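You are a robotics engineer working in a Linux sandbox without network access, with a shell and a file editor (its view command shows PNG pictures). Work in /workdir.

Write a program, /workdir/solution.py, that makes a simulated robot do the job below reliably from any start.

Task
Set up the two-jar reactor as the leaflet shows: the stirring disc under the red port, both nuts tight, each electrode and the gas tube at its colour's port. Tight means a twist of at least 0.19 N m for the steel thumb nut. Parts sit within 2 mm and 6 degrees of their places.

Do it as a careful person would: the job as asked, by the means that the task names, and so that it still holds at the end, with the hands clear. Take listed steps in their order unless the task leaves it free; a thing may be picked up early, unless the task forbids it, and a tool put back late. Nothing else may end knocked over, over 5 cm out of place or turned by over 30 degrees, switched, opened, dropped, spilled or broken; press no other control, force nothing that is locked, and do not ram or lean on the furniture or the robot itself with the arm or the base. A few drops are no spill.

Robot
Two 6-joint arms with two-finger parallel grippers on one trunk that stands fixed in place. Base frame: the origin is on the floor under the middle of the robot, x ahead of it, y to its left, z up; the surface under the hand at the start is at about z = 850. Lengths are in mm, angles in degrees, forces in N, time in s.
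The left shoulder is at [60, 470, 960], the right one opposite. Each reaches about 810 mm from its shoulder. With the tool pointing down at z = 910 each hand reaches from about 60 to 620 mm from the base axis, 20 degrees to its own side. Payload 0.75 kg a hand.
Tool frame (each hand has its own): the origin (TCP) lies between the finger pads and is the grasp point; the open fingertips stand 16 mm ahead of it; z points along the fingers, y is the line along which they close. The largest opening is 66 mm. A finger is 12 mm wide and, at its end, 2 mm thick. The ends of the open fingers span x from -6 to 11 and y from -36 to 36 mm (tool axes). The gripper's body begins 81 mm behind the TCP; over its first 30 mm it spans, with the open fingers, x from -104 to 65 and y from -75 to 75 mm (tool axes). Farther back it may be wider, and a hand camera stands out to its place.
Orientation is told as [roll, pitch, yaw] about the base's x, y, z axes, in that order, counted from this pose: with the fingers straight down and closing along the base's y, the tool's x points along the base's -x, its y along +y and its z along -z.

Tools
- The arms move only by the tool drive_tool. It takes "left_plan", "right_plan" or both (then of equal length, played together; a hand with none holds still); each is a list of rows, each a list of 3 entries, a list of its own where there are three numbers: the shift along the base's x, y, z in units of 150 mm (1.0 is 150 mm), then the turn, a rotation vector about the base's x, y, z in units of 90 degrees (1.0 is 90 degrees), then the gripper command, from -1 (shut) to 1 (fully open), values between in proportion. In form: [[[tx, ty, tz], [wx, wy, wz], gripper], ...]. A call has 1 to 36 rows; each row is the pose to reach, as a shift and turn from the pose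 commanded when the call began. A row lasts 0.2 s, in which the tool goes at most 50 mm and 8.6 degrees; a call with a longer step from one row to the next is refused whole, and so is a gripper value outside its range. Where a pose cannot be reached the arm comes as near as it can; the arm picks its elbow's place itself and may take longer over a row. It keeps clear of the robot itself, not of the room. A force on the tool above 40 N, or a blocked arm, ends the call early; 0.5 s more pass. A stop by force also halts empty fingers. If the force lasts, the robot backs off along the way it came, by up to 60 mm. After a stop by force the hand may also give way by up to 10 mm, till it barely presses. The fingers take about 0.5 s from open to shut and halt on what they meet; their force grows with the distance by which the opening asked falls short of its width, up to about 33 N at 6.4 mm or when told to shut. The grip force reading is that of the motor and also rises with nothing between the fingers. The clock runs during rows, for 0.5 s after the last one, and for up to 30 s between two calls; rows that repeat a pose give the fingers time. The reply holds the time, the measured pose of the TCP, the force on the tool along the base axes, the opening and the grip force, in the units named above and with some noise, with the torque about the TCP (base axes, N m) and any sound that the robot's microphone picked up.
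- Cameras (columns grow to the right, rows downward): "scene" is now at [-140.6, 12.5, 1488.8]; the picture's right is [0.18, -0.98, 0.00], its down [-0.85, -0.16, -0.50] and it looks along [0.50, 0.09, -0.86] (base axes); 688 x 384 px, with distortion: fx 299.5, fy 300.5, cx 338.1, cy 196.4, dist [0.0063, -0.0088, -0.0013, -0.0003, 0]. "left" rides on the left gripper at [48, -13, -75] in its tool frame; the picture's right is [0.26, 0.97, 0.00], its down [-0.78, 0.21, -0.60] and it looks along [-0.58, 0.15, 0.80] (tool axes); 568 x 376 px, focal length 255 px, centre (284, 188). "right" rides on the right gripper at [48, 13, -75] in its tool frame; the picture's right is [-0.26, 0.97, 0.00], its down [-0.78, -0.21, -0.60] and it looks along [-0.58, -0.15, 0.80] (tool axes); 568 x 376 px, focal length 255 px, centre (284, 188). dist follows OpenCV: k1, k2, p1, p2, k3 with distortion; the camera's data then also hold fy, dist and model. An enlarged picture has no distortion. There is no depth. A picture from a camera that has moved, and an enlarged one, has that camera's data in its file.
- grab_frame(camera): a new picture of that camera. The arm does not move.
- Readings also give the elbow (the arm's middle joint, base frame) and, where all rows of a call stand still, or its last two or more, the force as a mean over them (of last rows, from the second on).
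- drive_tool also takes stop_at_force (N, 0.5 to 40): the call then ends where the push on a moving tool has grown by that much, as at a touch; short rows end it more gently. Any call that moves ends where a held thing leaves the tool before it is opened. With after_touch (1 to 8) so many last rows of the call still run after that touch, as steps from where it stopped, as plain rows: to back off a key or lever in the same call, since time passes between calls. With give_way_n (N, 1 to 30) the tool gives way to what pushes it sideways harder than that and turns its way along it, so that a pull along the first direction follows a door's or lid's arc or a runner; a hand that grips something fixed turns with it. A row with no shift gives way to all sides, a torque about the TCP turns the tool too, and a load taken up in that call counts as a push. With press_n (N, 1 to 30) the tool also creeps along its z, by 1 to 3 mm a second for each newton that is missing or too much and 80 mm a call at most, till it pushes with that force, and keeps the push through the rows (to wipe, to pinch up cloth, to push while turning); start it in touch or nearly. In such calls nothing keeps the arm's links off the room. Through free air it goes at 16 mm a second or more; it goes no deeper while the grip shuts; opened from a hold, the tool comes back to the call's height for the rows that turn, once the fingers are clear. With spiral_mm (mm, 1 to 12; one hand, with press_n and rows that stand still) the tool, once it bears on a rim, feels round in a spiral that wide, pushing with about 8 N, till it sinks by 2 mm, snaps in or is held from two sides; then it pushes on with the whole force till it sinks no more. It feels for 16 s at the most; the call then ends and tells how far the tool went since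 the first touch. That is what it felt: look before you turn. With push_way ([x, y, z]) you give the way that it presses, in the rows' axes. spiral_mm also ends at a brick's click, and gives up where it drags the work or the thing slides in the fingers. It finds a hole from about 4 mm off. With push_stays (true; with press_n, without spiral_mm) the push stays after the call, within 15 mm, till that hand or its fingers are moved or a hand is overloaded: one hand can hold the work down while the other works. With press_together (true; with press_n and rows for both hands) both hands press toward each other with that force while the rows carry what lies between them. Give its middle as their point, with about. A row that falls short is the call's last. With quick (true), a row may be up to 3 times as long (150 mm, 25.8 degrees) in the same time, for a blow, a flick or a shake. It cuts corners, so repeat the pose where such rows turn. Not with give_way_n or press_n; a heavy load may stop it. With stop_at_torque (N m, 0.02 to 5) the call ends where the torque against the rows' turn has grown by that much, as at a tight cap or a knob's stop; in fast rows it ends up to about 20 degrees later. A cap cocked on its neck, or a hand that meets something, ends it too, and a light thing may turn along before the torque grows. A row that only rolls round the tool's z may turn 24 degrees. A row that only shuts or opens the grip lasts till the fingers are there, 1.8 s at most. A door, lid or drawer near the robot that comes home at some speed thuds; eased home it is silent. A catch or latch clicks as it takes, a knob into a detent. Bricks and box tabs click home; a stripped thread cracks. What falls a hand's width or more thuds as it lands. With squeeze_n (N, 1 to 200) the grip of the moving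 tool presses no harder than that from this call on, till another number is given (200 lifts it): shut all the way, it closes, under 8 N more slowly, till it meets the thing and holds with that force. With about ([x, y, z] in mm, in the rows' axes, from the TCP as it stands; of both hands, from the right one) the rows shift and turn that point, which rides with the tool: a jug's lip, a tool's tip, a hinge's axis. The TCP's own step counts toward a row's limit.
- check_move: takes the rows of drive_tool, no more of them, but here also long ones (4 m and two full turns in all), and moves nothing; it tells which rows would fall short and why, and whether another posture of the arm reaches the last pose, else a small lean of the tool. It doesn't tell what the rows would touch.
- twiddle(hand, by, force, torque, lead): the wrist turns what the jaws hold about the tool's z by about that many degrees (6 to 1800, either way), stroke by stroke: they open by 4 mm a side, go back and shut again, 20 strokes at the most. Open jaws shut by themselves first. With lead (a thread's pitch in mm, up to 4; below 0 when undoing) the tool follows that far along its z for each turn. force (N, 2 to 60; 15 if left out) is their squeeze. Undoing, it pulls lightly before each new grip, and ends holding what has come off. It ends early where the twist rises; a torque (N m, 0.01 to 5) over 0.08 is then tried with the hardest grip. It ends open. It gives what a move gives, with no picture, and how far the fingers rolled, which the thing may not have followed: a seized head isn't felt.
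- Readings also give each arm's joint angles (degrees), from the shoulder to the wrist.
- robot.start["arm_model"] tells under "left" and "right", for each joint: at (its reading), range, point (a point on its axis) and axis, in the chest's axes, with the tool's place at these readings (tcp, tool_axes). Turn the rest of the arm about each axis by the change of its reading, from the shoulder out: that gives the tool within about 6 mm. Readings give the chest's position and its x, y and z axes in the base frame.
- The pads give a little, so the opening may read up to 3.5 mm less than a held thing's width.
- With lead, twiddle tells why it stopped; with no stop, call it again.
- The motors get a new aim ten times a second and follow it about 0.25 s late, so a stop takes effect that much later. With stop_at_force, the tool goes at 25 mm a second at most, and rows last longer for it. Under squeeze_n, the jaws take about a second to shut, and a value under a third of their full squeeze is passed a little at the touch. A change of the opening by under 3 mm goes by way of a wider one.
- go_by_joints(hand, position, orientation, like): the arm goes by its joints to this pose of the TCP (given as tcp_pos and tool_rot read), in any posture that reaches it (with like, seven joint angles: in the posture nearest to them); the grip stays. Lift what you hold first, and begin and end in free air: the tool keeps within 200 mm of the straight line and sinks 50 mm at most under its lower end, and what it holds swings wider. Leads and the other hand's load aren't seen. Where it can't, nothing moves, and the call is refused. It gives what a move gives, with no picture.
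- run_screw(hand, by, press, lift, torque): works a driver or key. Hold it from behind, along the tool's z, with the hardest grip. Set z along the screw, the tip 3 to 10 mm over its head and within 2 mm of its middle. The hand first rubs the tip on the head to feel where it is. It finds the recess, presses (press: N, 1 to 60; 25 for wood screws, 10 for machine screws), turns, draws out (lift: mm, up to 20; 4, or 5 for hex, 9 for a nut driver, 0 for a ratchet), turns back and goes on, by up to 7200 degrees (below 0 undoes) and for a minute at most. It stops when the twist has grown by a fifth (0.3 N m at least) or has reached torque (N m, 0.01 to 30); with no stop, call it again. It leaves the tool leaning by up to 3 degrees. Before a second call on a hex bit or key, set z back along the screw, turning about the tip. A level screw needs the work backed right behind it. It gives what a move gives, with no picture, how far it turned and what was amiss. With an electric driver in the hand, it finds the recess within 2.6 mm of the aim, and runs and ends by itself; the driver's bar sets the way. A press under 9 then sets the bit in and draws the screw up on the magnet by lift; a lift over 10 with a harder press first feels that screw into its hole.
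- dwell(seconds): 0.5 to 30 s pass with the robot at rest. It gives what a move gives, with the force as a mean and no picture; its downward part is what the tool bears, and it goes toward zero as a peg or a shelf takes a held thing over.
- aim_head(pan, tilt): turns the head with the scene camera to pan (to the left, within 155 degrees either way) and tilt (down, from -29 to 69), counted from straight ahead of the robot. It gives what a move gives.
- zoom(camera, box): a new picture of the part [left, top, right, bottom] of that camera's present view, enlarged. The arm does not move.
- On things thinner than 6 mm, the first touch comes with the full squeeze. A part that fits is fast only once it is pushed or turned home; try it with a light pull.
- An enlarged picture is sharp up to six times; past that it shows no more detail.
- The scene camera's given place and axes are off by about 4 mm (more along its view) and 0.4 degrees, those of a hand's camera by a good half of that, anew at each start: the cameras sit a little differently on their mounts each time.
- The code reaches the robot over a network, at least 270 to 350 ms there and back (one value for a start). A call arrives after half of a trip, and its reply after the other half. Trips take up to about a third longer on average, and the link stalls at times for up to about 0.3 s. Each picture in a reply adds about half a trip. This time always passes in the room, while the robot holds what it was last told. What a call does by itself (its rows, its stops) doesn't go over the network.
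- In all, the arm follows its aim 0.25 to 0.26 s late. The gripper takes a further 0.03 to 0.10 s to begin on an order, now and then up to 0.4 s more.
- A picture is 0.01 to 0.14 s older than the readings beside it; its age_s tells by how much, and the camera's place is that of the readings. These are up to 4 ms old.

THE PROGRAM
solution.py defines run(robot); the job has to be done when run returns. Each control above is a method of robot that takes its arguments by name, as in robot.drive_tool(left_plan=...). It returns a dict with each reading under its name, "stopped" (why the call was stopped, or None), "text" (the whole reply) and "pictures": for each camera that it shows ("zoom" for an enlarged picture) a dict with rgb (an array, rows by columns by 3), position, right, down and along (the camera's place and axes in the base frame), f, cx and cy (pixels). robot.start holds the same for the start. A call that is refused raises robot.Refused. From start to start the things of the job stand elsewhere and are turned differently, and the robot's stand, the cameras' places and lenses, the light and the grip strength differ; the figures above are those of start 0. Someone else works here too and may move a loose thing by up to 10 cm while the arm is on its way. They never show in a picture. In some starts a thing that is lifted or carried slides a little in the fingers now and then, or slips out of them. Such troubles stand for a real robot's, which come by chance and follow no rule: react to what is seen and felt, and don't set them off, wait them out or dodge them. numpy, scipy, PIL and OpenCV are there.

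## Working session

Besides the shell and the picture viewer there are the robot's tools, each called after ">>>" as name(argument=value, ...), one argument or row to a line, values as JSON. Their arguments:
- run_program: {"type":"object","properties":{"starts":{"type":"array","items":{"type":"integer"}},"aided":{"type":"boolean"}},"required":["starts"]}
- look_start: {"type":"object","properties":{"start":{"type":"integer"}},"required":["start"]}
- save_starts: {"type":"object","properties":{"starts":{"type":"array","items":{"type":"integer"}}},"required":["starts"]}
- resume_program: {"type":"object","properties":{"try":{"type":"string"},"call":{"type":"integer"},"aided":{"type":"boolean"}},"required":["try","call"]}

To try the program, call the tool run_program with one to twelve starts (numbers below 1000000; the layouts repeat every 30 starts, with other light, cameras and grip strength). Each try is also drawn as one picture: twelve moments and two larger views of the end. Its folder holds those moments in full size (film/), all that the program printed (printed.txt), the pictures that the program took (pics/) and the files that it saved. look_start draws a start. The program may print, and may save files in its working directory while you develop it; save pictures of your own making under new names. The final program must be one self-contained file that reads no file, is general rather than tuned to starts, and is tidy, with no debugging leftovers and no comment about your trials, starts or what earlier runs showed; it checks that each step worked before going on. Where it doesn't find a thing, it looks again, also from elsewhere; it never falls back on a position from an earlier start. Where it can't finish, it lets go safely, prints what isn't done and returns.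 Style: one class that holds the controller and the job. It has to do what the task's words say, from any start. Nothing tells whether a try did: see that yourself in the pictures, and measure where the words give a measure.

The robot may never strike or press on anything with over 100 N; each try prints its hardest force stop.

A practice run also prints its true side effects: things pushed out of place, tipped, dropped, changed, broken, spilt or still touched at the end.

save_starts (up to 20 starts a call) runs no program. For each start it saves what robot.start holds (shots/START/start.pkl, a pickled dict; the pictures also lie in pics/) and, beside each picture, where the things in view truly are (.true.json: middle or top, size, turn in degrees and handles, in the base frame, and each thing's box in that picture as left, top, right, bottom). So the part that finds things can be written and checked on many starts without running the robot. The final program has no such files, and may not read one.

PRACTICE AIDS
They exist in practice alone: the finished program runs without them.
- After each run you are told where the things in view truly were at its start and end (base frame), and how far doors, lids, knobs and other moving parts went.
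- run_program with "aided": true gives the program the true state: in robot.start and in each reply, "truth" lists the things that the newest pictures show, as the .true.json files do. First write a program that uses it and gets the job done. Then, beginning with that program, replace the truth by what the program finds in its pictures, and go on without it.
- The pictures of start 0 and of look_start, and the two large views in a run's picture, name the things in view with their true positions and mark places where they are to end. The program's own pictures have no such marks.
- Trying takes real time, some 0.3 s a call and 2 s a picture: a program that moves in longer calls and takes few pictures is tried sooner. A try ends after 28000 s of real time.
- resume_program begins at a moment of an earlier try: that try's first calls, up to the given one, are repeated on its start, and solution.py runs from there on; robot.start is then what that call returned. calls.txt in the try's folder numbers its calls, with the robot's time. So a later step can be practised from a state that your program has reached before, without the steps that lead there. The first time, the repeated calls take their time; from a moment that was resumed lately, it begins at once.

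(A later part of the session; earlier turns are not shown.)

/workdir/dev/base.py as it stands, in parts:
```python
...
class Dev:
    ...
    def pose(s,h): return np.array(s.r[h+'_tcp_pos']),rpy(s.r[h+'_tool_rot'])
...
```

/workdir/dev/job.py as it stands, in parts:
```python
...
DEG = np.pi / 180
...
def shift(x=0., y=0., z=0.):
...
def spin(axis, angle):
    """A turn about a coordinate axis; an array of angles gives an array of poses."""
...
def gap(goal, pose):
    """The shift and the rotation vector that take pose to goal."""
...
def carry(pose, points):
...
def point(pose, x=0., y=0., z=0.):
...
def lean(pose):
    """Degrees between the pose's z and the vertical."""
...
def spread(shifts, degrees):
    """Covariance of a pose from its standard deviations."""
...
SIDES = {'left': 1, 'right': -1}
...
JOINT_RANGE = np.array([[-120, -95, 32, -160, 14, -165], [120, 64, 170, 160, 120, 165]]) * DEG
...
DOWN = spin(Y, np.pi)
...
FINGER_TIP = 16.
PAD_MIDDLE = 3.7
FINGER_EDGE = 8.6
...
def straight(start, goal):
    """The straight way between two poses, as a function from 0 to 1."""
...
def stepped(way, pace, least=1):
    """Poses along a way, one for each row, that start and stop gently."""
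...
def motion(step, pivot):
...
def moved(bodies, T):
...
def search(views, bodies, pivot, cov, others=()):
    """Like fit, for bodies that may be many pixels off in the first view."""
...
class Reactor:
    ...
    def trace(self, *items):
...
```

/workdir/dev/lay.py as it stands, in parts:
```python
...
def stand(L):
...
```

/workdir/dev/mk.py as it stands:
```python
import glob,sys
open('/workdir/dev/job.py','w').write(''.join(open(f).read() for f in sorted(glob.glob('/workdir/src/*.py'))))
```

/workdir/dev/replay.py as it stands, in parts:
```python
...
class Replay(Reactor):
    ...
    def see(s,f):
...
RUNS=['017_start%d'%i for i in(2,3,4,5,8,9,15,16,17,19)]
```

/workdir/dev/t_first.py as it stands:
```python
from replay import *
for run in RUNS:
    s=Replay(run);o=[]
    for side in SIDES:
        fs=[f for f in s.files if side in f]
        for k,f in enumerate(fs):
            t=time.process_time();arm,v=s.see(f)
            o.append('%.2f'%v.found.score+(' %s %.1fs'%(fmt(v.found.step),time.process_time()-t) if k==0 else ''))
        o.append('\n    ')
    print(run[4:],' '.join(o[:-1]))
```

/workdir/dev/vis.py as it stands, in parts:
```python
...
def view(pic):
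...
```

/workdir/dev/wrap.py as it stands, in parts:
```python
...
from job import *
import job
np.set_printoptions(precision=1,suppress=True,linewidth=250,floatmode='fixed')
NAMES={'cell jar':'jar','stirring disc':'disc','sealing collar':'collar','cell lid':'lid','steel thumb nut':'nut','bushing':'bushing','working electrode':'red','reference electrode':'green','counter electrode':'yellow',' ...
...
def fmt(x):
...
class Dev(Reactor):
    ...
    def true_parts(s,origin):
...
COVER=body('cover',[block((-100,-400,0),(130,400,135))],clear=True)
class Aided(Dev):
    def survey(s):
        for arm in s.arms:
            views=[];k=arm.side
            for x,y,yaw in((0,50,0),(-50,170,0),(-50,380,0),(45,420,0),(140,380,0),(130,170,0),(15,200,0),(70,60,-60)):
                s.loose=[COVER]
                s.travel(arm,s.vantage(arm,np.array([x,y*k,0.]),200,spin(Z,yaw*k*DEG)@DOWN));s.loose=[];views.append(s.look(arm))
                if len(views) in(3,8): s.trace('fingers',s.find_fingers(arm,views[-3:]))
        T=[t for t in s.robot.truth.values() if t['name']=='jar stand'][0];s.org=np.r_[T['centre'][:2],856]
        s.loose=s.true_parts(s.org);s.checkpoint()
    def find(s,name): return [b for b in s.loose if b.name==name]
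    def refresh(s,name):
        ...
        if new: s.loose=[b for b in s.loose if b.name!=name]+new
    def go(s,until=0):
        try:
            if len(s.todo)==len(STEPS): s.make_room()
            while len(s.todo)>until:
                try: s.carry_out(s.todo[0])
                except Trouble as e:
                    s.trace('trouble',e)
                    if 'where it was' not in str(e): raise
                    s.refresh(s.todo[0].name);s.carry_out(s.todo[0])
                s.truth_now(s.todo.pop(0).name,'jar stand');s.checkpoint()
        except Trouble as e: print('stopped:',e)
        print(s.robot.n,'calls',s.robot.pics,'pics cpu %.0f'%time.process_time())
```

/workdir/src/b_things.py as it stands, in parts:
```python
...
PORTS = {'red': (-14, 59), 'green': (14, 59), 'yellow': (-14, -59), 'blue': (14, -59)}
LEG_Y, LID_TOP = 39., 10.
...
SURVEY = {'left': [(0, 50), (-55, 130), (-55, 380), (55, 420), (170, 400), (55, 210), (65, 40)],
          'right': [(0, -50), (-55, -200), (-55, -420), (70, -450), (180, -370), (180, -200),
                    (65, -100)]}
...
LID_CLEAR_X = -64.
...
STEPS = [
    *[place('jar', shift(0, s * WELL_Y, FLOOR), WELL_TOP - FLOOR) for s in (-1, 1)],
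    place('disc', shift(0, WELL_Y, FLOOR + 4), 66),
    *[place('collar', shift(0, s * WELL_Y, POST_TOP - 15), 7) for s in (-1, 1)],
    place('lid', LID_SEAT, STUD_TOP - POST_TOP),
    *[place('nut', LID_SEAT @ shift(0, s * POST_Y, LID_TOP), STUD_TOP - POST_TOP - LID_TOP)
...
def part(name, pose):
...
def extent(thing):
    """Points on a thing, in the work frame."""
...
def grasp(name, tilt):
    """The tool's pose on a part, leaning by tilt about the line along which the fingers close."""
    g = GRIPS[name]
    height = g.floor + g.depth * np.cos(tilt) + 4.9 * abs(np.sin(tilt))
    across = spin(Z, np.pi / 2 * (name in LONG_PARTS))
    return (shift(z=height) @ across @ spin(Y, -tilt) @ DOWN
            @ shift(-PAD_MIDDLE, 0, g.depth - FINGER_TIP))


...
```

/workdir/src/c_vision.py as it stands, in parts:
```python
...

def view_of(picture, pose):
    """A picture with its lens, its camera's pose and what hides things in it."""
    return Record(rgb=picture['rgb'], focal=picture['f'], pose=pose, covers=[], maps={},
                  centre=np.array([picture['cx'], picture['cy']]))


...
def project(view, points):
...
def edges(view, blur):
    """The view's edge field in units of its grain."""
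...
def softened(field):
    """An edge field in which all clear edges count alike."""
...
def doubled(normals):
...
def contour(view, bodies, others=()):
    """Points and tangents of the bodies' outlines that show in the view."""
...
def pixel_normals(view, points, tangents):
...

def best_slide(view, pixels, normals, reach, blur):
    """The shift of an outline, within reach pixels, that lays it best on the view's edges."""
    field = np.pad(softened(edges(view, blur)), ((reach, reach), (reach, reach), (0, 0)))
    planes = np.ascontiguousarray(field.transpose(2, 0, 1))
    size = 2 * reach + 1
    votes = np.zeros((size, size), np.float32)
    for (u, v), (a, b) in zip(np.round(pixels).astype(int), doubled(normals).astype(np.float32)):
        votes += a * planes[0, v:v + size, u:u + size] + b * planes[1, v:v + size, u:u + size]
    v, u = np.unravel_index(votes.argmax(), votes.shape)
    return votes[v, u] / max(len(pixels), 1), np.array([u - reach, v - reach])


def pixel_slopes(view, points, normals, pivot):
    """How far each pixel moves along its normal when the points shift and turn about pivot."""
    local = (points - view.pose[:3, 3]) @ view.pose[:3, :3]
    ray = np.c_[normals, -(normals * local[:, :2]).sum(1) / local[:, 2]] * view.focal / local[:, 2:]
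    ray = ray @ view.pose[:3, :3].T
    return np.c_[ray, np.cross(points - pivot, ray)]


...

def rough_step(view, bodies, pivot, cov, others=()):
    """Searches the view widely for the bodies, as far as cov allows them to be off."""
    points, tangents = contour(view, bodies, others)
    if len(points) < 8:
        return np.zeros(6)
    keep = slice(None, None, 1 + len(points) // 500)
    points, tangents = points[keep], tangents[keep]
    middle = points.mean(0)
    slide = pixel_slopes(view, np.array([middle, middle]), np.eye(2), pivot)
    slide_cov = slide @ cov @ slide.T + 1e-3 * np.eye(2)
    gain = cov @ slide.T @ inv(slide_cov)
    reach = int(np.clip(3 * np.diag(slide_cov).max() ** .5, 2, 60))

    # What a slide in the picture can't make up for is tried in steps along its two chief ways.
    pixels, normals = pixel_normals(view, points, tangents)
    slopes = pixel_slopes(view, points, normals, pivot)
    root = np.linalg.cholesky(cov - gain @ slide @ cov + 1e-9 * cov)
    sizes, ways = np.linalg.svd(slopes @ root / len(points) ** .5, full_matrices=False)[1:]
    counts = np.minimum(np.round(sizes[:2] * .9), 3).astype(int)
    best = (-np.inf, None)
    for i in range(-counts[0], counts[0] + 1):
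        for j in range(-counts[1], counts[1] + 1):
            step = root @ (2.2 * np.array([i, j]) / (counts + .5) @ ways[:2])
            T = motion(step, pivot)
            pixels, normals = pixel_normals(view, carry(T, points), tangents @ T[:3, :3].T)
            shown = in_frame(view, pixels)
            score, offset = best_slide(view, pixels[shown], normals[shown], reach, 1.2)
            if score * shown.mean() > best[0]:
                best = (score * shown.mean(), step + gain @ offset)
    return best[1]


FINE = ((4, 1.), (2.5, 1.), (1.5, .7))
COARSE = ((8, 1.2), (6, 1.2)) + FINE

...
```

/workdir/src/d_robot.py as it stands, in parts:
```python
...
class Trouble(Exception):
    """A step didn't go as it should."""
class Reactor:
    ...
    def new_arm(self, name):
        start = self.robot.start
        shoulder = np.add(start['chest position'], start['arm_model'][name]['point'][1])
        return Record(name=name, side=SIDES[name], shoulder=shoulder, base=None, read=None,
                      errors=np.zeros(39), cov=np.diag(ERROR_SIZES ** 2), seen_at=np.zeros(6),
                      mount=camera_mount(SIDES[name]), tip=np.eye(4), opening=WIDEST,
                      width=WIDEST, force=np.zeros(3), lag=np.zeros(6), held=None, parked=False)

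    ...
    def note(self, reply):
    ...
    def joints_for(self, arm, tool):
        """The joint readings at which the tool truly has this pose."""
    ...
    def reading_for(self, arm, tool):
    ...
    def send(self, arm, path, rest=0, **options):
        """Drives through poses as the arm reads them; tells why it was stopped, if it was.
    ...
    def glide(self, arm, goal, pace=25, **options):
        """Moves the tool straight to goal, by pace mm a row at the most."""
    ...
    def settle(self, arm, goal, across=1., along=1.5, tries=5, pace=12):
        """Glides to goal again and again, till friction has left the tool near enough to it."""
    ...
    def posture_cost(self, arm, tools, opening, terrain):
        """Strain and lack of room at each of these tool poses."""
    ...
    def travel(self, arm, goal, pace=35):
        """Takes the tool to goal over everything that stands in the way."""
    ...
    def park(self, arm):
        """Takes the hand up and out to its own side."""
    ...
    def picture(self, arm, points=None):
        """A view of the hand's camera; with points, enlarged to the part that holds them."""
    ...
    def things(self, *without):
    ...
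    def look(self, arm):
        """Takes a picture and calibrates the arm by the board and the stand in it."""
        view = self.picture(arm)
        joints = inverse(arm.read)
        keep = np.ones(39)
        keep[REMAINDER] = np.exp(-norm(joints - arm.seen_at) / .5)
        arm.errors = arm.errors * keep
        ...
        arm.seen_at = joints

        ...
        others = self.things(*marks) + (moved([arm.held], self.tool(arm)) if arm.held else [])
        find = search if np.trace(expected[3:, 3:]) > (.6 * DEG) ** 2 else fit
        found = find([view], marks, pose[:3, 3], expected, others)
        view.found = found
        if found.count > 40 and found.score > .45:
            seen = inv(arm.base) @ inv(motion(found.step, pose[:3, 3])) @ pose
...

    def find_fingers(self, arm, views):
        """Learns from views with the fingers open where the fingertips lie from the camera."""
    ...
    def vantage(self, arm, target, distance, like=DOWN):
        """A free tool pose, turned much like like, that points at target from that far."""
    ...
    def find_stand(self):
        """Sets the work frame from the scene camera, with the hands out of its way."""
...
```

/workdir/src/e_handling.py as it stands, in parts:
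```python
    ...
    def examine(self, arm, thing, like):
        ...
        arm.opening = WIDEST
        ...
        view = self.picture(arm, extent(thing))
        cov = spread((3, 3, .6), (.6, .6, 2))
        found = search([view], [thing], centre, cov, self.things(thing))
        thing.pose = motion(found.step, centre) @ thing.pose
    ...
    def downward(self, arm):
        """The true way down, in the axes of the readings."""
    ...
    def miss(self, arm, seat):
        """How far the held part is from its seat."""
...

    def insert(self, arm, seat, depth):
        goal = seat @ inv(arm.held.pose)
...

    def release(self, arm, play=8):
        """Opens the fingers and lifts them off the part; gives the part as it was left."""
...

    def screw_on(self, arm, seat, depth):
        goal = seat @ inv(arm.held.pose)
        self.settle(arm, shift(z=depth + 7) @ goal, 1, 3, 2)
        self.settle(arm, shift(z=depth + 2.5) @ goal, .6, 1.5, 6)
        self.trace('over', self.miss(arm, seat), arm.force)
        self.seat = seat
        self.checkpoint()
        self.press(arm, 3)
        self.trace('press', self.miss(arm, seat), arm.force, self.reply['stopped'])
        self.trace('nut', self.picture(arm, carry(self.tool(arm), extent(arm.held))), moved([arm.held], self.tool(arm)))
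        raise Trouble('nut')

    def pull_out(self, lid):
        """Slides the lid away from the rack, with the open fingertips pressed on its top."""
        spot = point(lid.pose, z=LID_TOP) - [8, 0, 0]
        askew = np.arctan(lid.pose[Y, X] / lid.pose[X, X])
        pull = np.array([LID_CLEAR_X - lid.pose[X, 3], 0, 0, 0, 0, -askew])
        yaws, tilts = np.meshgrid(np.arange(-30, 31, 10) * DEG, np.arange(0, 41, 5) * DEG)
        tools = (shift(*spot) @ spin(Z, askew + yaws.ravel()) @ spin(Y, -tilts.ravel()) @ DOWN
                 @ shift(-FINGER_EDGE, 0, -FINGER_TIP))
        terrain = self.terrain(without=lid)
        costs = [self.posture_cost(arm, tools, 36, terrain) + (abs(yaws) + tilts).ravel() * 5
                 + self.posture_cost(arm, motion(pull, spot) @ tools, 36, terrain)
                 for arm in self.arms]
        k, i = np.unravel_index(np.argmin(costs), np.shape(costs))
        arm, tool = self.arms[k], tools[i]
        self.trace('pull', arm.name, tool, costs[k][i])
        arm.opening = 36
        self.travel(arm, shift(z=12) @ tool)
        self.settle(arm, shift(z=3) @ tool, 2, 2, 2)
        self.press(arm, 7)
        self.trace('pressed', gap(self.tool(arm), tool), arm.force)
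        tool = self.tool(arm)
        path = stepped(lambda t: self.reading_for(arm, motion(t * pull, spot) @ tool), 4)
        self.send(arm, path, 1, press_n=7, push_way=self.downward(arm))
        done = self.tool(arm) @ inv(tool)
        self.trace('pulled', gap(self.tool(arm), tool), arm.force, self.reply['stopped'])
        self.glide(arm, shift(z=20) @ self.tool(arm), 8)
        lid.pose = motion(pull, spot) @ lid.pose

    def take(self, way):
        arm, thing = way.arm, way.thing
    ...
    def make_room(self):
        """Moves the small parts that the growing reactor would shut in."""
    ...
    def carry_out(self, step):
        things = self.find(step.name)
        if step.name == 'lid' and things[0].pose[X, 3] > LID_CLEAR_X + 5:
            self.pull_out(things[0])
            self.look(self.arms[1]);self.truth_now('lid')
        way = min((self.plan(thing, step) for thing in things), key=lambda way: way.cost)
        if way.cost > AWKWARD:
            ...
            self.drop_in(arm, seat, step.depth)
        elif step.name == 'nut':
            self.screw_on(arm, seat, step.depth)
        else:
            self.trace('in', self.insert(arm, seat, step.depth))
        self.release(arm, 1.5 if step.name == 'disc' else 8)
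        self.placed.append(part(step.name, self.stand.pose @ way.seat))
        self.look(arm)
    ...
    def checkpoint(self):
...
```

```bash
cd /workdir && python3 - <<'E'
import re
p='src/c_vision.py';s=open(p).read()
a=s.index('def best_slide(');b=s.index('def pixel_slopes(')
s=s[:a]+'''def edges_within(view, reach):
    """For each of 8 directions, the clearest edge across it within reach pixels."""
    if ('within', reach) not in view.maps:
        field = softened(edges(view, 1.))
        planes = np.maximum(DIRECTIONS @ field.reshape(-1, 2).T, 0).reshape(8, *field.shape[:2])
        form = cv2.getStructuringElement(cv2.MORPH_ELLIPSE, (2 * reach + 1,) * 2)
        planes = np.array([cv2.dilate(plane ** 2, form) for plane in planes])
        planes -= .4 * planes.mean(0)
        planes[:, [0, -1]] = planes[:, :, [0, -1]] = planes.mean()
        view.maps['within', reach] = planes
    return view.maps['within', reach]


'''+s[b:]
a=s.index('def rough_step(');b=s.index('FINE = ')
s=s[:a]+'''def rough_step(view, bodies, pivot, cov, others=()):
    """Searches the view for the bodies as far as cov allows, with ever narrower tolerance."""
    points, tangents = contour(view, bodies, others)
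    if len(points) < 8:
        return np.zeros(6)
    dice = np.random.default_rng(0)
    keep = dice.permutation(len(points))[:250]
    points, normals = points[keep], pixel_normals(view, points[keep], tangents[keep])[1]
    direction = (doubled(normals) @ DIRECTIONS.T).argmax(1)
    root = np.linalg.cholesky(cov)
    slopes = pixel_slopes(view, points, normals, pivot) @ root / len(points) ** .5
    sizes, ways = np.linalg.svd(slopes, full_matrices=False)[1:]
    best, scatter = np.zeros((1, 6)), np.full(6, 1.2)
    for reach in (9, 6, 4, 3, 2, 1):
        if reach > max(sizes[0], 1):
            continue
        count = int(min(60 * len(best) ** .5 * np.maximum(2 * scatter * sizes / reach, 1).prod(), 5000))
        tries = np.r_[best, np.resize(best, (count, 6)) + scatter * dice.normal(size=(count, 6))]
        steps = tries @ ways @ root.T
        turns = Rotation.from_rotvec(steps[:, 3:]).as_matrix()
        pixels = project(view, (points - pivot) @ turns.swapaxes(1, 2) + steps[:, None, :3] + pivot)
        u, v = (np.clip(pixels[..., k] + .5, 0, view.rgb.shape[1 - k] - 1).astype(int) for k in (0, 1))
        score = edges_within(view, reach)[direction, v, u].mean(1) - .002 * (tries ** 2).sum(1)
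        best = tries[np.argsort(-score)[:5 * reach]]
        scatter = np.minimum(.4 * reach / sizes, .6)
    return best[0] @ ways @ root.T


'''+s[b:]
s=s.replace('''def view_of(picture, pose):''','''DIRECTIONS = spin(Z, np.arange(8) * np.pi / 4)[:, :2, X].astype(np.float32)


def view_of(picture, pose):''')
s=s.replace("COARSE = ((8, 1.2), (6, 1.2)) + FINE","COARSE = ((5, 1.2),) + FINE")
open(p,'w').write(s)
E
sed -i 's/found.score > .45:/found.score > .57:/' src/d_robot.py; cd dev; python3 mk.py; python3 t_first.py
```

```text
start2 0.73 [5.8 -2.3 0.1 -0.4 -0.1 0.5] 1.7s 0.77 0.82 1.00 1.00 0.90 0.79 
     0.74 [9.3 -5.3 1.8 -1.5 -0.3 -3.6] 1.5s 0.38 0.47 0.53 0.00 0.21 0.74
start3 0.79 [3.9 -17.1 -1.7 -4.5 0.5 2.4] 1.6s 0.80 0.89 1.00 0.00 0.87 0.83 
     0.67 [5.3 -0.3 1.4 1.6 -1.0 -2.9] 1.5s 0.70 0.53 0.57 0.00 0.93 0.80
start4 0.79 [3.2 17.9 4.0 -1.8 2.3 1.4] 1.5s 0.44 0.94 1.00 1.00 0.90 0.79 
     0.71 [9.9 20.6 -3.2 0.3 -2.4 -0.1] 1.5s 0.32 0.58 0.67 0.00 0.90 0.75
start5 0.79 [-6.8 1.5 0.5 -1.5 -1.4 -1.8] 1.6s 0.80 0.73 0.82 0.04 0.87 0.82 
     0.78 [-7.1 13.1 1.6 -0.1 -1.1 4.0] 1.5s 0.39 0.69 0.26 0.00 0.95 0.79
start8 0.74 [5.8 6.7 -11.6 1.9 1.4 0.1] 1.5s 0.80 0.85 0.97 0.00 0.88 0.85 
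     0.70 [-7.7 5.9 -2.4 1.6 -1.0 1.0] 1.6s 0.73 0.47 0.60 0.00 0.94 0.78
start9 0.78 [-2.7 7.0 -0.3 -2.3 6.6 2.0] 1.6s 0.78 0.88 0.98 0.00 0.90 0.81 
     0.73 [1.8 1.4 -0.7 -2.3 -1.0 3.4] 1.7s 0.73 0.66 0.68 0.00 0.00 0.73
start15 0.80 [5.9 -7.9 0.9 0.8 -2.6 0.9] 1.5s 0.78 0.84 0.96 1.00 0.84 0.84 
     0.77 [-0.2 -8.4 -0.6 1.4 1.7 -3.8] 1.5s 0.43 0.78 0.62 0.00 0.93 0.85
start16 0.70 [10.1 11.7 -3.4 2.3 -0.1 0.2] 1.4s 0.77 0.87 0.89 1.00 0.79 0.78 
     0.76 [3.8 6.1 2.3 0.8 2.1 -2.0] 1.4s 0.80 0.51 0.49 0.00 0.38 0.75
start17 0.79 [-0.9 -0.8 1.4 1.8 -1.8 -2.4] 1.5s 0.83 0.92 1.00 0.00 0.92 0.89 
     0.72 [2.2 -1.1 0.9 -0.1 -0.7 -0.1] 1.5s 0.73 0.72 0.68 0.00 0.91 0.77
start19 0.70 [-7.2 -4.9 2.0 -0.5 1.4 2.7] 1.5s 0.71 0.82 0.82 1.00 0.75 0.71 
     0.78 [-0.5 -9.1 -1.5 -3.6 -1.9 2.7] 1.5s 0.82 0.71 0.69 0.00 0.98 0.75
```

```bash
cd /workdir && python3 - <<'E'
p='src/d_robot.py';s=open(p).read()
s=s.replace('''        find = search if np.trace(expected[3:, 3:]) > (.6 * DEG) ** 2 else fit
        found = find([view], marks, pose[:3, 3], expected, others)
        view.found = found
''','''        found = search([view], marks, pose[:3, 3], expected, others)
        view.found = found
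        found.expected = expected
''')
open(p,'w').write(s)
E
cat > dev/t_first.py <<'E'
from replay import *
for run in RUNS:
    s=Replay(run);o=[]
    for side in SIDES:
        fs=[f for f in s.files if side in f]
        for k,f in enumerate(fs):
            t=time.process_time();arm,v=s.see(f);F=v.found
            o.append('%.2f(%.0f)'%(F.score,F.step@inv(F.expected)@F.step)+(' %s %s %.1fs'%(fmt(F.step),fmt(np.diag(F.expected)**.5),time.process_time()-t) if k==1 else ''))
        o.append('\n    ')
    print(run[4:],' '.join(o[:-1]))
E
cd dev; python3 mk.py; python3 t_first.py
```

```text
start2 0.73(0) 0.77(0) [0.1 -0.2 -0.3 0.1 -0.0 -0.1] [2.2 1.3 1.9 0.3 0.2 0.3] 0.4s 0.82(0) 1.00(0) 1.00(0) 0.90(0) 0.79(0) 
     0.74(1) 0.71(1) [3.0 -0.7 -0.4 -0.2 0.0 0.1] [4.0 2.6 3.9 0.3 0.2 0.3] 0.6s 0.54(1) 0.59(4) 0.00(0) 0.95(0) 0.76(1)
start3 0.79(2) 0.80(1) [-1.8 -0.4 0.3 -0.0 -0.0 0.3] [2.7 1.6 2.1 0.5 0.3 0.6] 0.4s 0.88(1) 1.00(0) 0.00(0) 0.87(0) 0.83(0) 
     0.67(1) 0.71(1) [2.3 -0.8 1.4 -0.1 -0.1 0.0] [3.8 2.0 3.3 0.3 0.3 0.3] 0.5s 0.53(1) 0.81(1) 0.00(0) 0.95(0) 0.79(0)
start4 0.79(2) 0.81(2) [3.1 0.3 1.5 0.2 0.0 0.1] [2.4 1.5 2.2 0.3 0.2 0.3] 0.4s 0.94(0) 1.00(0) 1.00(0) 0.91(0) 0.79(1) 
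     0.71(2) 0.76(2) [-4.1 -0.4 -3.6 0.0 -0.1 0.0] [3.9 2.2 3.6 0.3 0.3 0.3] 0.5s 0.53(0) 0.93(3) 0.00(0) 0.84(2) 0.77(4)
start5 0.79(1) 0.80(0) [-0.7 0.1 0.4 -0.1 -0.1 0.1] [2.4 1.5 2.2 0.3 0.2 0.3] 0.5s 0.73(1) 0.82(0) 0.04(0) 0.87(0) 0.82(0) 
     0.78(1) 0.72(2) [-4.4 -0.1 -1.4 0.1 -0.1 0.1] [3.8 2.2 3.6 0.3 0.3 0.3] 0.6s 0.71(2) 0.62(0) 0.00(0) 0.95(0) 0.78(0)
start8 0.74(0) 0.80(1) [0.4 0.1 -1.8 -0.0 -0.0 -0.0] [2.2 1.7 2.8 0.2 0.2 0.2] 0.4s 0.85(1) 0.97(1) 0.00(0) 0.88(0) 0.85(1) 
     0.70(1) 0.76(1) [-2.1 -0.3 -1.0 0.2 -0.1 0.2] [3.3 2.7 3.8 0.3 0.2 0.3] 0.5s 0.68(1) 0.69(0) 0.00(0) 0.97(0) 0.78(0)
start9 0.78(6) 0.78(0) [1.0 0.5 -0.2 0.1 0.1 -0.0] [2.2 1.9 3.0 0.2 0.2 0.2] 0.5s 0.88(0) 0.98(0) 0.00(0) 0.90(0) 0.81(0) 
     0.73(2) 0.73(1) [-0.5 -0.0 0.9 0.0 -0.2 0.3] [4.2 2.4 3.7 0.5 0.3 0.6] 0.6s 0.66(0) 0.68(0) 0.00(0) 0.00(0) 0.73(1)
start15 0.80(2) 0.78(4) [-2.2 -1.5 0.4 0.5 -0.0 0.2] [2.2 1.9 1.8 0.4 0.2 0.4] 0.5s 0.84(0) 0.96(0) 1.00(0) 0.84(0) 0.84(0) 
     0.77(2) 0.80(1) [2.9 -1.5 1.3 0.0 0.0 0.0] [4.1 2.2 3.4 0.3 0.3 0.4] 0.5s 0.81(1) 0.71(0) 0.00(0) 0.95(0) 0.84(0)
start16 0.70(1) 0.77(1) [1.8 0.8 -0.7 -0.0 -0.1 0.0] [2.4 1.5 2.6 0.2 0.2 0.2] 0.5s 0.87(1) 0.89(0) 1.00(0) 0.79(0) 0.78(1) 
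     0.76(1) 0.80(1) [0.3 -0.4 -1.4 0.0 -0.1 0.2] [3.1 2.1 2.1 0.5 0.3 0.4] 0.5s 0.63(1) 0.59(1) 0.00(0) 1.00(0) 0.75(1)
start17 0.79(1) 0.83(0) [-1.0 -0.6 0.3 0.0 0.0 -0.0] [2.2 1.6 2.8 0.2 0.2 0.1] 0.5s 0.92(0) 1.00(0) 0.00(0) 0.92(1) 0.89(0) 
     0.72(0) 0.73(0) [0.1 -0.6 -0.4 -0.0 -0.2 0.1] [3.1 2.7 2.0 0.4 0.4 0.3] 0.5s 0.72(0) 0.59(1) 0.00(0) 0.95(0) 0.76(1)
start19 0.70(1) 0.71(0) [-0.5 -0.6 -0.0 -0.0 -0.0 0.0] [1.9 1.8 2.8 0.2 0.2 0.2] 0.4s 0.83(1) 0.82(0) 1.00(0) 0.75(0) 0.71(0) 
     0.78(2) 0.82(1) [0.0 0.0 0.3 0.1 -0.1 0.1] [3.6 2.9 4.0 0.3 0.2 0.3] 0.6s 0.71(0) 0.69(0) 0.00(0) 0.98(0) 0.75(0)
```

```bash
cd /workdir
python3 - <<'E'
p='src/d_robot.py';s=open(p).read()
s=s.replace('''        found.expected = expected
''','')
s=s.replace("        if found.count > 40 and found.score > .57:","        if found.count > 40 and found.score > (.5 if arm.calibrated else .62):\n            arm.calibrated = True")
s=s.replace("held=None, parked=False)","held=None, parked=False,\n                      calibrated=False)")
open(p,'w').write(s)

p='src/b_things.py';s=open(p).read()
s=s.replace("            @ shift(-PAD_MIDDLE, 0, g.depth - FINGER_TIP))","            @ shift(-1 if name == 'nut' else -PAD_MIDDLE, 0, g.depth - FINGER_TIP))")
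open(p,'w').write(s)

p='src/e_handling.py';s=open(p).read()
a=s.index('    def insert(');b=s.index('    def release(')
s=s[:a]+'''    def hover(self, arm, seat, depth):
        """Brings the held part to just above the mouth of its seat."""
        goal = seat @ inv(arm.held.pose)
        self.settle(arm, shift(z=depth + 7) @ goal, 1, 3, 2)
        self.settle(arm, shift(z=depth + 2.5) @ goal, .6, 1.5, 6)
        self.trace('over', self.miss(arm, seat), arm.force)

    def insert(self, arm, seat, depth):
        """Lowers the held part into its seat, feeling for the hole where it bears on a rim."""
        goal = seat @ inv(arm.held.pose)
        self.hover(arm, seat, depth)
        spirals = 0
        for _ in range(12):
            height = self.miss(arm, seat)[Z]
            if height < .3:
                break
            aim = max(height - (6.5 if height > depth - 3 or depth < 20 else 22), -2)
            self.glide(arm, shift(z=aim) @ goal, 4, stop_at_force=22)
            left = self.miss(arm, seat)[Z]
            self.trace('down', aim, self.miss(arm, seat), arm.force, self.reply['stopped'])
            if height - left < 1:
                if left < 2 or spirals == 2:
                    break
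                spirals += 1
                self.trace('stall', self.picture(arm, carry(self.tool(arm), extent(arm.held))), moved([arm.held], self.tool(arm)))
                self.press(arm, 8, 2, spiral_mm=3)
                self.trace('spiral', self.miss(arm, seat), arm.force, self.reply['stopped'])
                goal = shift(*self.miss(arm, seat)[:2]) @ seat @ inv(arm.held.pose)
        self.trace('end', self.picture(arm, carry(self.tool(arm), extent(arm.held))), moved([arm.held], self.tool(arm)))
        return self.miss(arm, seat)[Z] < 2

'''+s[b:]
a=s.index('    def screw_on(');b=s.index('    def take(')
s=s[:a]+'''    def screw_on(self, arm, seat, depth):
        """Sets the held nut on its stud, starts the thread and runs the nut down till it is tight."""
        self.hover(arm, seat, depth)
        self.seat = seat
        self.checkpoint()
        self.press(arm, 3)
        self.trace('press', self.miss(arm, seat), arm.force, self.reply['stopped'])
        tool = self.tool(arm)
        turns = np.array([motion([0, 0, 0, 0, 0, -a * DEG], seat[:3, 3]) for a in range(0, 121, 6)])
        count = np.r_[np.isfinite(self.posture_cost(arm, turns @ tool, 26, self.terrain())), False].argmin()
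        self.send(arm, [self.reading_for(arm, T @ tool) for T in turns[:max(count, 1)]], 1, press_n=3,
                  push_way=self.downward(arm))
        self.trace('started', count * 6, self.miss(arm, seat), arm.force, self.reply['stopped'])
        nut = self.release(arm)
        nut.pose = shift(z=nut.pose[Z, 3] - seat[Z, 3]) @ seat
        self.trace('nut', self.picture(arm, extent(nut)), [nut])
        self.truth_now('nut')
        goal = self.nut_grip(arm, nut)
        self.glide(arm, shift(z=20) @ goal, 12)
        self.glide(arm, shift(z=3) @ goal, 8)
        self.settle(arm, goal, 1, 1, 4)
        self.trace('regrip', lean(goal @ DOWN), gap(self.tool(arm), goal))
        self.checkpoint()
        for _ in range(4):
            self.note(self.robot.twiddle(hand=arm.name, by=1800, force=15, torque=.26, lead=1))
            self.trace('twiddle', gap(self.tool(arm), goal), arm.width, self.reply['stopped'])
            self.trace('nut', self.picture(arm, extent(nut)), [nut])
            self.truth_now('nut')
            if self.reply['stopped'] or goal[Z, 3] - self.tool(arm)[Z, 3] > 10.5:
                break
        arm.opening = arm.width
        self.glide(arm, shift(z=30) @ self.tool(arm), 8)

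    def nut_grip(self, arm, nut):
        """The most upright tool pose on a nut that the arm reaches."""
        outward = np.arctan2(*(nut.pose[:2, 3] - arm.base[:2, 3])[::-1])
        for tilt in np.arange(0, 30) * DEG:
            tool = (shift(*point(nut.pose, z=9)) @ spin(Z, outward) @ spin(Y, -tilt) @ DOWN
                    @ shift(z=4.5 - FINGER_TIP))
            if self.joints_for(arm, tool)[2] > JOINT_RANGE[0, 2] + 3 * DEG:
                break
        return tool

    def pull_out(self, lid):
        """Draws the lid away from the rack, with the shut fingertips hooked in its ports in turn."""
        for _ in range(4):
            ports = carry(lid.pose, np.array([[*at, LID_TOP] for at in PORTS.values()]))
            ports = [min(end, key=lambda port: port[X]) for end in (ports[:2], ports[2:])]
            other, port = sorted(ports, key=lambda port: port[X])
            pull = shift(max(LID_CLEAR_X - 16 - port[X], -45))
            if pull[X, 3] > -7:
                return
            yaws, tilts = np.meshgrid(np.arange(-30, 31, 10) * DEG, np.arange(25, 46, 5) * DEG)
            tools = (shift(*port) @ spin(Z, yaws.ravel()) @ spin(Y, -tilts.ravel()) @ DOWN
                     @ shift(1 - FINGER_EDGE, 0, -FINGER_TIP))
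            terrain = self.terrain(without=lid)
            costs = [self.posture_cost(arm, tools, 0, terrain) + (abs(yaws) + tilts).ravel() * 5
                     + self.posture_cost(arm, pull @ tools, 0, terrain) for arm in self.arms]
            k, i = np.unravel_index(np.argmin(costs), np.shape(costs))
            arm, tool = self.arms[k], tools[i]
            self.trace('pull', arm.name, tool, costs[k][i], pull)
            arm.opening = 0
            self.travel(arm, shift(z=12) @ tool)
            self.settle(arm, shift(z=2) @ tool, 1, 2, 3)
            self.press(arm, 4)
            self.trace('pressed', gap(self.tool(arm), tool), arm.force)
            tool = self.tool(arm)
            path = stepped(straight(arm.read, self.reading_for(arm, pull @ tool)), 4)
            self.send(arm, path, 1, press_n=4, push_way=self.downward(arm))
            drawn = gap(self.tool(arm), tool)[:3]
            self.trace('pulled', drawn, arm.force, self.reply['stopped'])
            self.glide(arm, shift(z=20) @ self.tool(arm), 8)
            swing = np.cross(port - other, drawn)[Z] / norm(port - other) ** 2
            lid.pose = motion([0, 0, 0, 0, 0, swing], other) @ lid.pose
            if not self.examine(arm, lid, DOWN):
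                raise Trouble('the lid is not where it was')
            self.trace('lid', lid.pose);self.truth_now('lid')

'''+s[b:]
s=s.replace('''        if step.name == 'lid' and things[0].pose[X, 3] > LID_CLEAR_X + 5:
            self.pull_out(things[0])
            self.look(self.arms[1]);self.truth_now('lid')
''','''        if step.name == 'lid':
            self.pull_out(things[0])
''')
s=s.replace('''        elif step.name == 'nut':
            self.screw_on(arm, seat, step.depth)
        else:
            self.trace('in', self.insert(arm, seat, step.depth))
        self.release(arm, 1.5 if step.name == 'disc' else 8)
''','''            self.release(arm, 1.5)
        elif step.name == 'nut':
            self.screw_on(arm, seat, step.depth)
        else:
            self.trace('in', self.insert(arm, seat, step.depth))
            self.release(arm)
''')
s=s.replace("        cov = spread((3, 3, .6), (.6, .6, 2))\n","        cov = spread((6, 6, .6), (.3, .3, 5)) if thing.name == 'lid' else spread((3, 3, .6), (.6, .6, 2))\n")
open(p,'w').write(s)

p='dev/wrap.py';s=open(p).read()
a=s.index('    def survey(s):');b=s.index('    def find(s,name)')
s=s[:a]+'''    def survey(s):
        for arm in s.arms:
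            views=[]
            for x,y in SURVEY[arm.name]:
                s.loose=[COVER]
                s.travel(arm,s.vantage(arm,np.array([x,y,0.]),200));s.loose=[];views.append(s.look(arm))
                if len(views) in(3,7): s.trace('fingers',s.find_fingers(arm,views[-3:]))
        s.org=np.r_[lay.stand(list(s.robot.truth.values())),856]
        s.loose=s.true_parts(s.org);s.checkpoint()
'''+s[b:]
s=s.replace("import job\n","import job,lay\n")
a=s.index('    def go(s,until=0):')
s=s[:a]+'''    def go(s,until=0,room=True):
        if room: s.make_room()
        while len(s.todo)>until:
            for k in range(2):
                try: s.carry_out(s.todo[0]);break
                except Trouble as e:
                    s.trace('trouble',e);print(s.todo[0].name,e)
                    for arm in s.arms:
                        if arm.held and arm.width>3:
                            s.travel(arm,shift(-70,150*arm.side,3)@inv(arm.held.pose));s.release(arm)
                        arm.held=None
                    s.refresh(s.todo[0].name)
                    if not s.find(s.todo[0].name): break
            s.truth_now(s.todo.pop(0).name,'jar stand');s.checkpoint()
        for arm in s.arms: s.park(arm)
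        print(s.robot.n,'calls',s.robot.pics,'pics cpu %.0f'%time.process_time())
'''
open(p,'w').write(s)
E
cat > solution.py <<'E'
import sys
sys.path.insert(0,'/workdir/dev')
from wrap import *
def run(robot):
    s=Aided(robot);s.find_stand();s.survey()
    s.todo=[STEPS[k] for k in (5,6,8,11,14,15)]
    s.go(room=False)
E
python3 dev/mk.py; cd dev && python3 -c "
from fake import *
class P(Fake):
    def press(s,*a,**k): pass
    def examine(s,*a): return True
    def truth_now(s,*a): pass
    def trace(s,*a): print(*map(fmt,a))
for i in (0,2,15):
    s=P(i);s.reply={'stopped':None};l=[b for b in s.loose if b.name=='lid'][0];s.pull_out(l);print(s.worst)
    for a in s.arms: print(lean(s.nut_grip(a,part('nut',shift(0,98*a.side,112)))@DOWN))
"
```

```text
pull right [-55.9 -324.0 27.7 180.0 25.0 170.0] 4.02 [-24.0 0.0 0.0 0.0 0.0 0.0]
pressed [0.0 -0.0 2.0 -0.0 0.0 0.0] [0.4 0.3 0.6]
pulled [-24.0 0.0 0.0] [0.4 0.3 0.6] None
lid [-54.2 -266.6 0.0 0.0 0.0 -11.7]
pull right [-55.9 -206.0 27.7 180.0 25.0 180.0] 2.18 [-24.0 0.0 0.0 0.0 0.0 0.0]
pressed [-0.0 0.0 2.0 -0.0 -0.0 0.0] [0.4 0.3 0.6]
pulled [-24.0 0.0 0.0] [0.4 0.3 0.6] None
lid [-65.6 -262.6 0.0 0.0 0.0 -0.2]
[np.float64(21.0), np.float64(21.0), np.float64(21.0), np.float64(21.0), np.float64(21.0), np.float64(21.0)]
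0.0
0.0
pull right [-28.8 -362.3 27.7 180.0 25.0 160.0] 4.56 [-45.0 0.0 0.0 0.0 0.0 0.0]
pressed [-0.0 0.0 2.0 -0.0 0.0 0.0] [0.1 0.0 -0.2]
pulled [-45.0 0.0 0.0] [0.1 0.0 -0.2] None
lid [-38.9 -304.4 0.0 0.0 0.0 159.2]
pull right [-30.9 -244.3 27.7 180.0 25.0 180.0] 2.99 [-45.0 0.0 0.0 0.0 0.0 0.0]
pressed [0.0 0.0 2.0 -0.0 0.0 -0.0] [0.1 0.0 -0.2]
pulled [-45.0 -0.0 -0.0] [0.1 0.0 -0.2] None
lid [-58.6 -295.6 0.0 0.0 0.0 179.6]
pull right [-72.0 -236.5 27.7 180.0 25.0 180.0] 2.62 [-7.9 0.0 0.0 0.0 0.0 0.0]
pressed [-0.0 0.0 2.0 0.0 -0.0 0.0] [0.1 0.0 -0.2]
pulled [-7.9 -0.0 -0.0] [0.1 0.0 -0.2] None
lid [-62.5 -294.8 0.0 0.0 0.0 -176.6]
[np.float64(21.0), np.float64(21.0), np.float64(21.0), np.float64(21.0), np.float64(21.0), np.float64(21.0), np.float64(21.0), np.float64(21.0)]
0.0
0.0
pull right [-20.9 -306.3 27.7 180.0 25.0 150.0] 4.81 [-45.0 0.0 0.0 0.0 0.0 0.0]
pressed [-0.0 0.0 2.0 -0.0 0.0 0.0] [0.0 0.1 0.7]
pulled [-45.0 0.0 0.0] [0.0 0.1 0.7] None
lid [-30.9 -248.4 0.0 0.0 0.0 -20.8]
pull right [-22.9 -188.3 27.7 180.0 25.0 170.0] 3.07 [-45.0 0.0 0.0 0.0 0.0 0.0]
pressed [-0.0 0.0 2.0 -0.0 0.0 -0.0] [0.0 0.1 0.7]
pulled [-45.0 0.0 0.0] [0.0 0.1 0.7] None
lid [-50.6 -239.6 0.0 0.0 0.0 -0.4]
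pull right [-64.0 -180.5 27.7 180.0 25.0 180.0] 2.91 [-15.9 0.0 0.0 0.0 0.0 0.0]
pressed [-0.0 -0.0 2.0 -0.0 0.0 -0.0] [0.0 0.1 0.7]
pulled [-15.9 -0.0 0.0] [0.0 0.1 0.7] None
lid [-58.6 -238.2 0.0 0.0 0.0 7.3]
pull right [-64.9 -298.6 27.7 180.0 25.0 160.0] 4.55 [-15.0 0.0 0.0 0.0 0.0 0.0]
pressed [-0.0 0.0 2.0 0.0 0.0 0.0] [0.0 0.1 0.7]
pulled [-15.0 0.0 -0.0] [0.0 0.1 0.7] None
lid [-65.9 -240.5 0.0 0.0 0.0 0.1]
[np.float64(21.0), np.float64(21.0), np.float64(21.0), np.float64(21.0), np.float64(21.0), np.float64(21.0), np.float64(21.0), np.float64(21.0), np.float64(21.0), np.float64(21.0), np.float64(21.0), np.float64(21.0)]
3.0000000000000444
0.0
```

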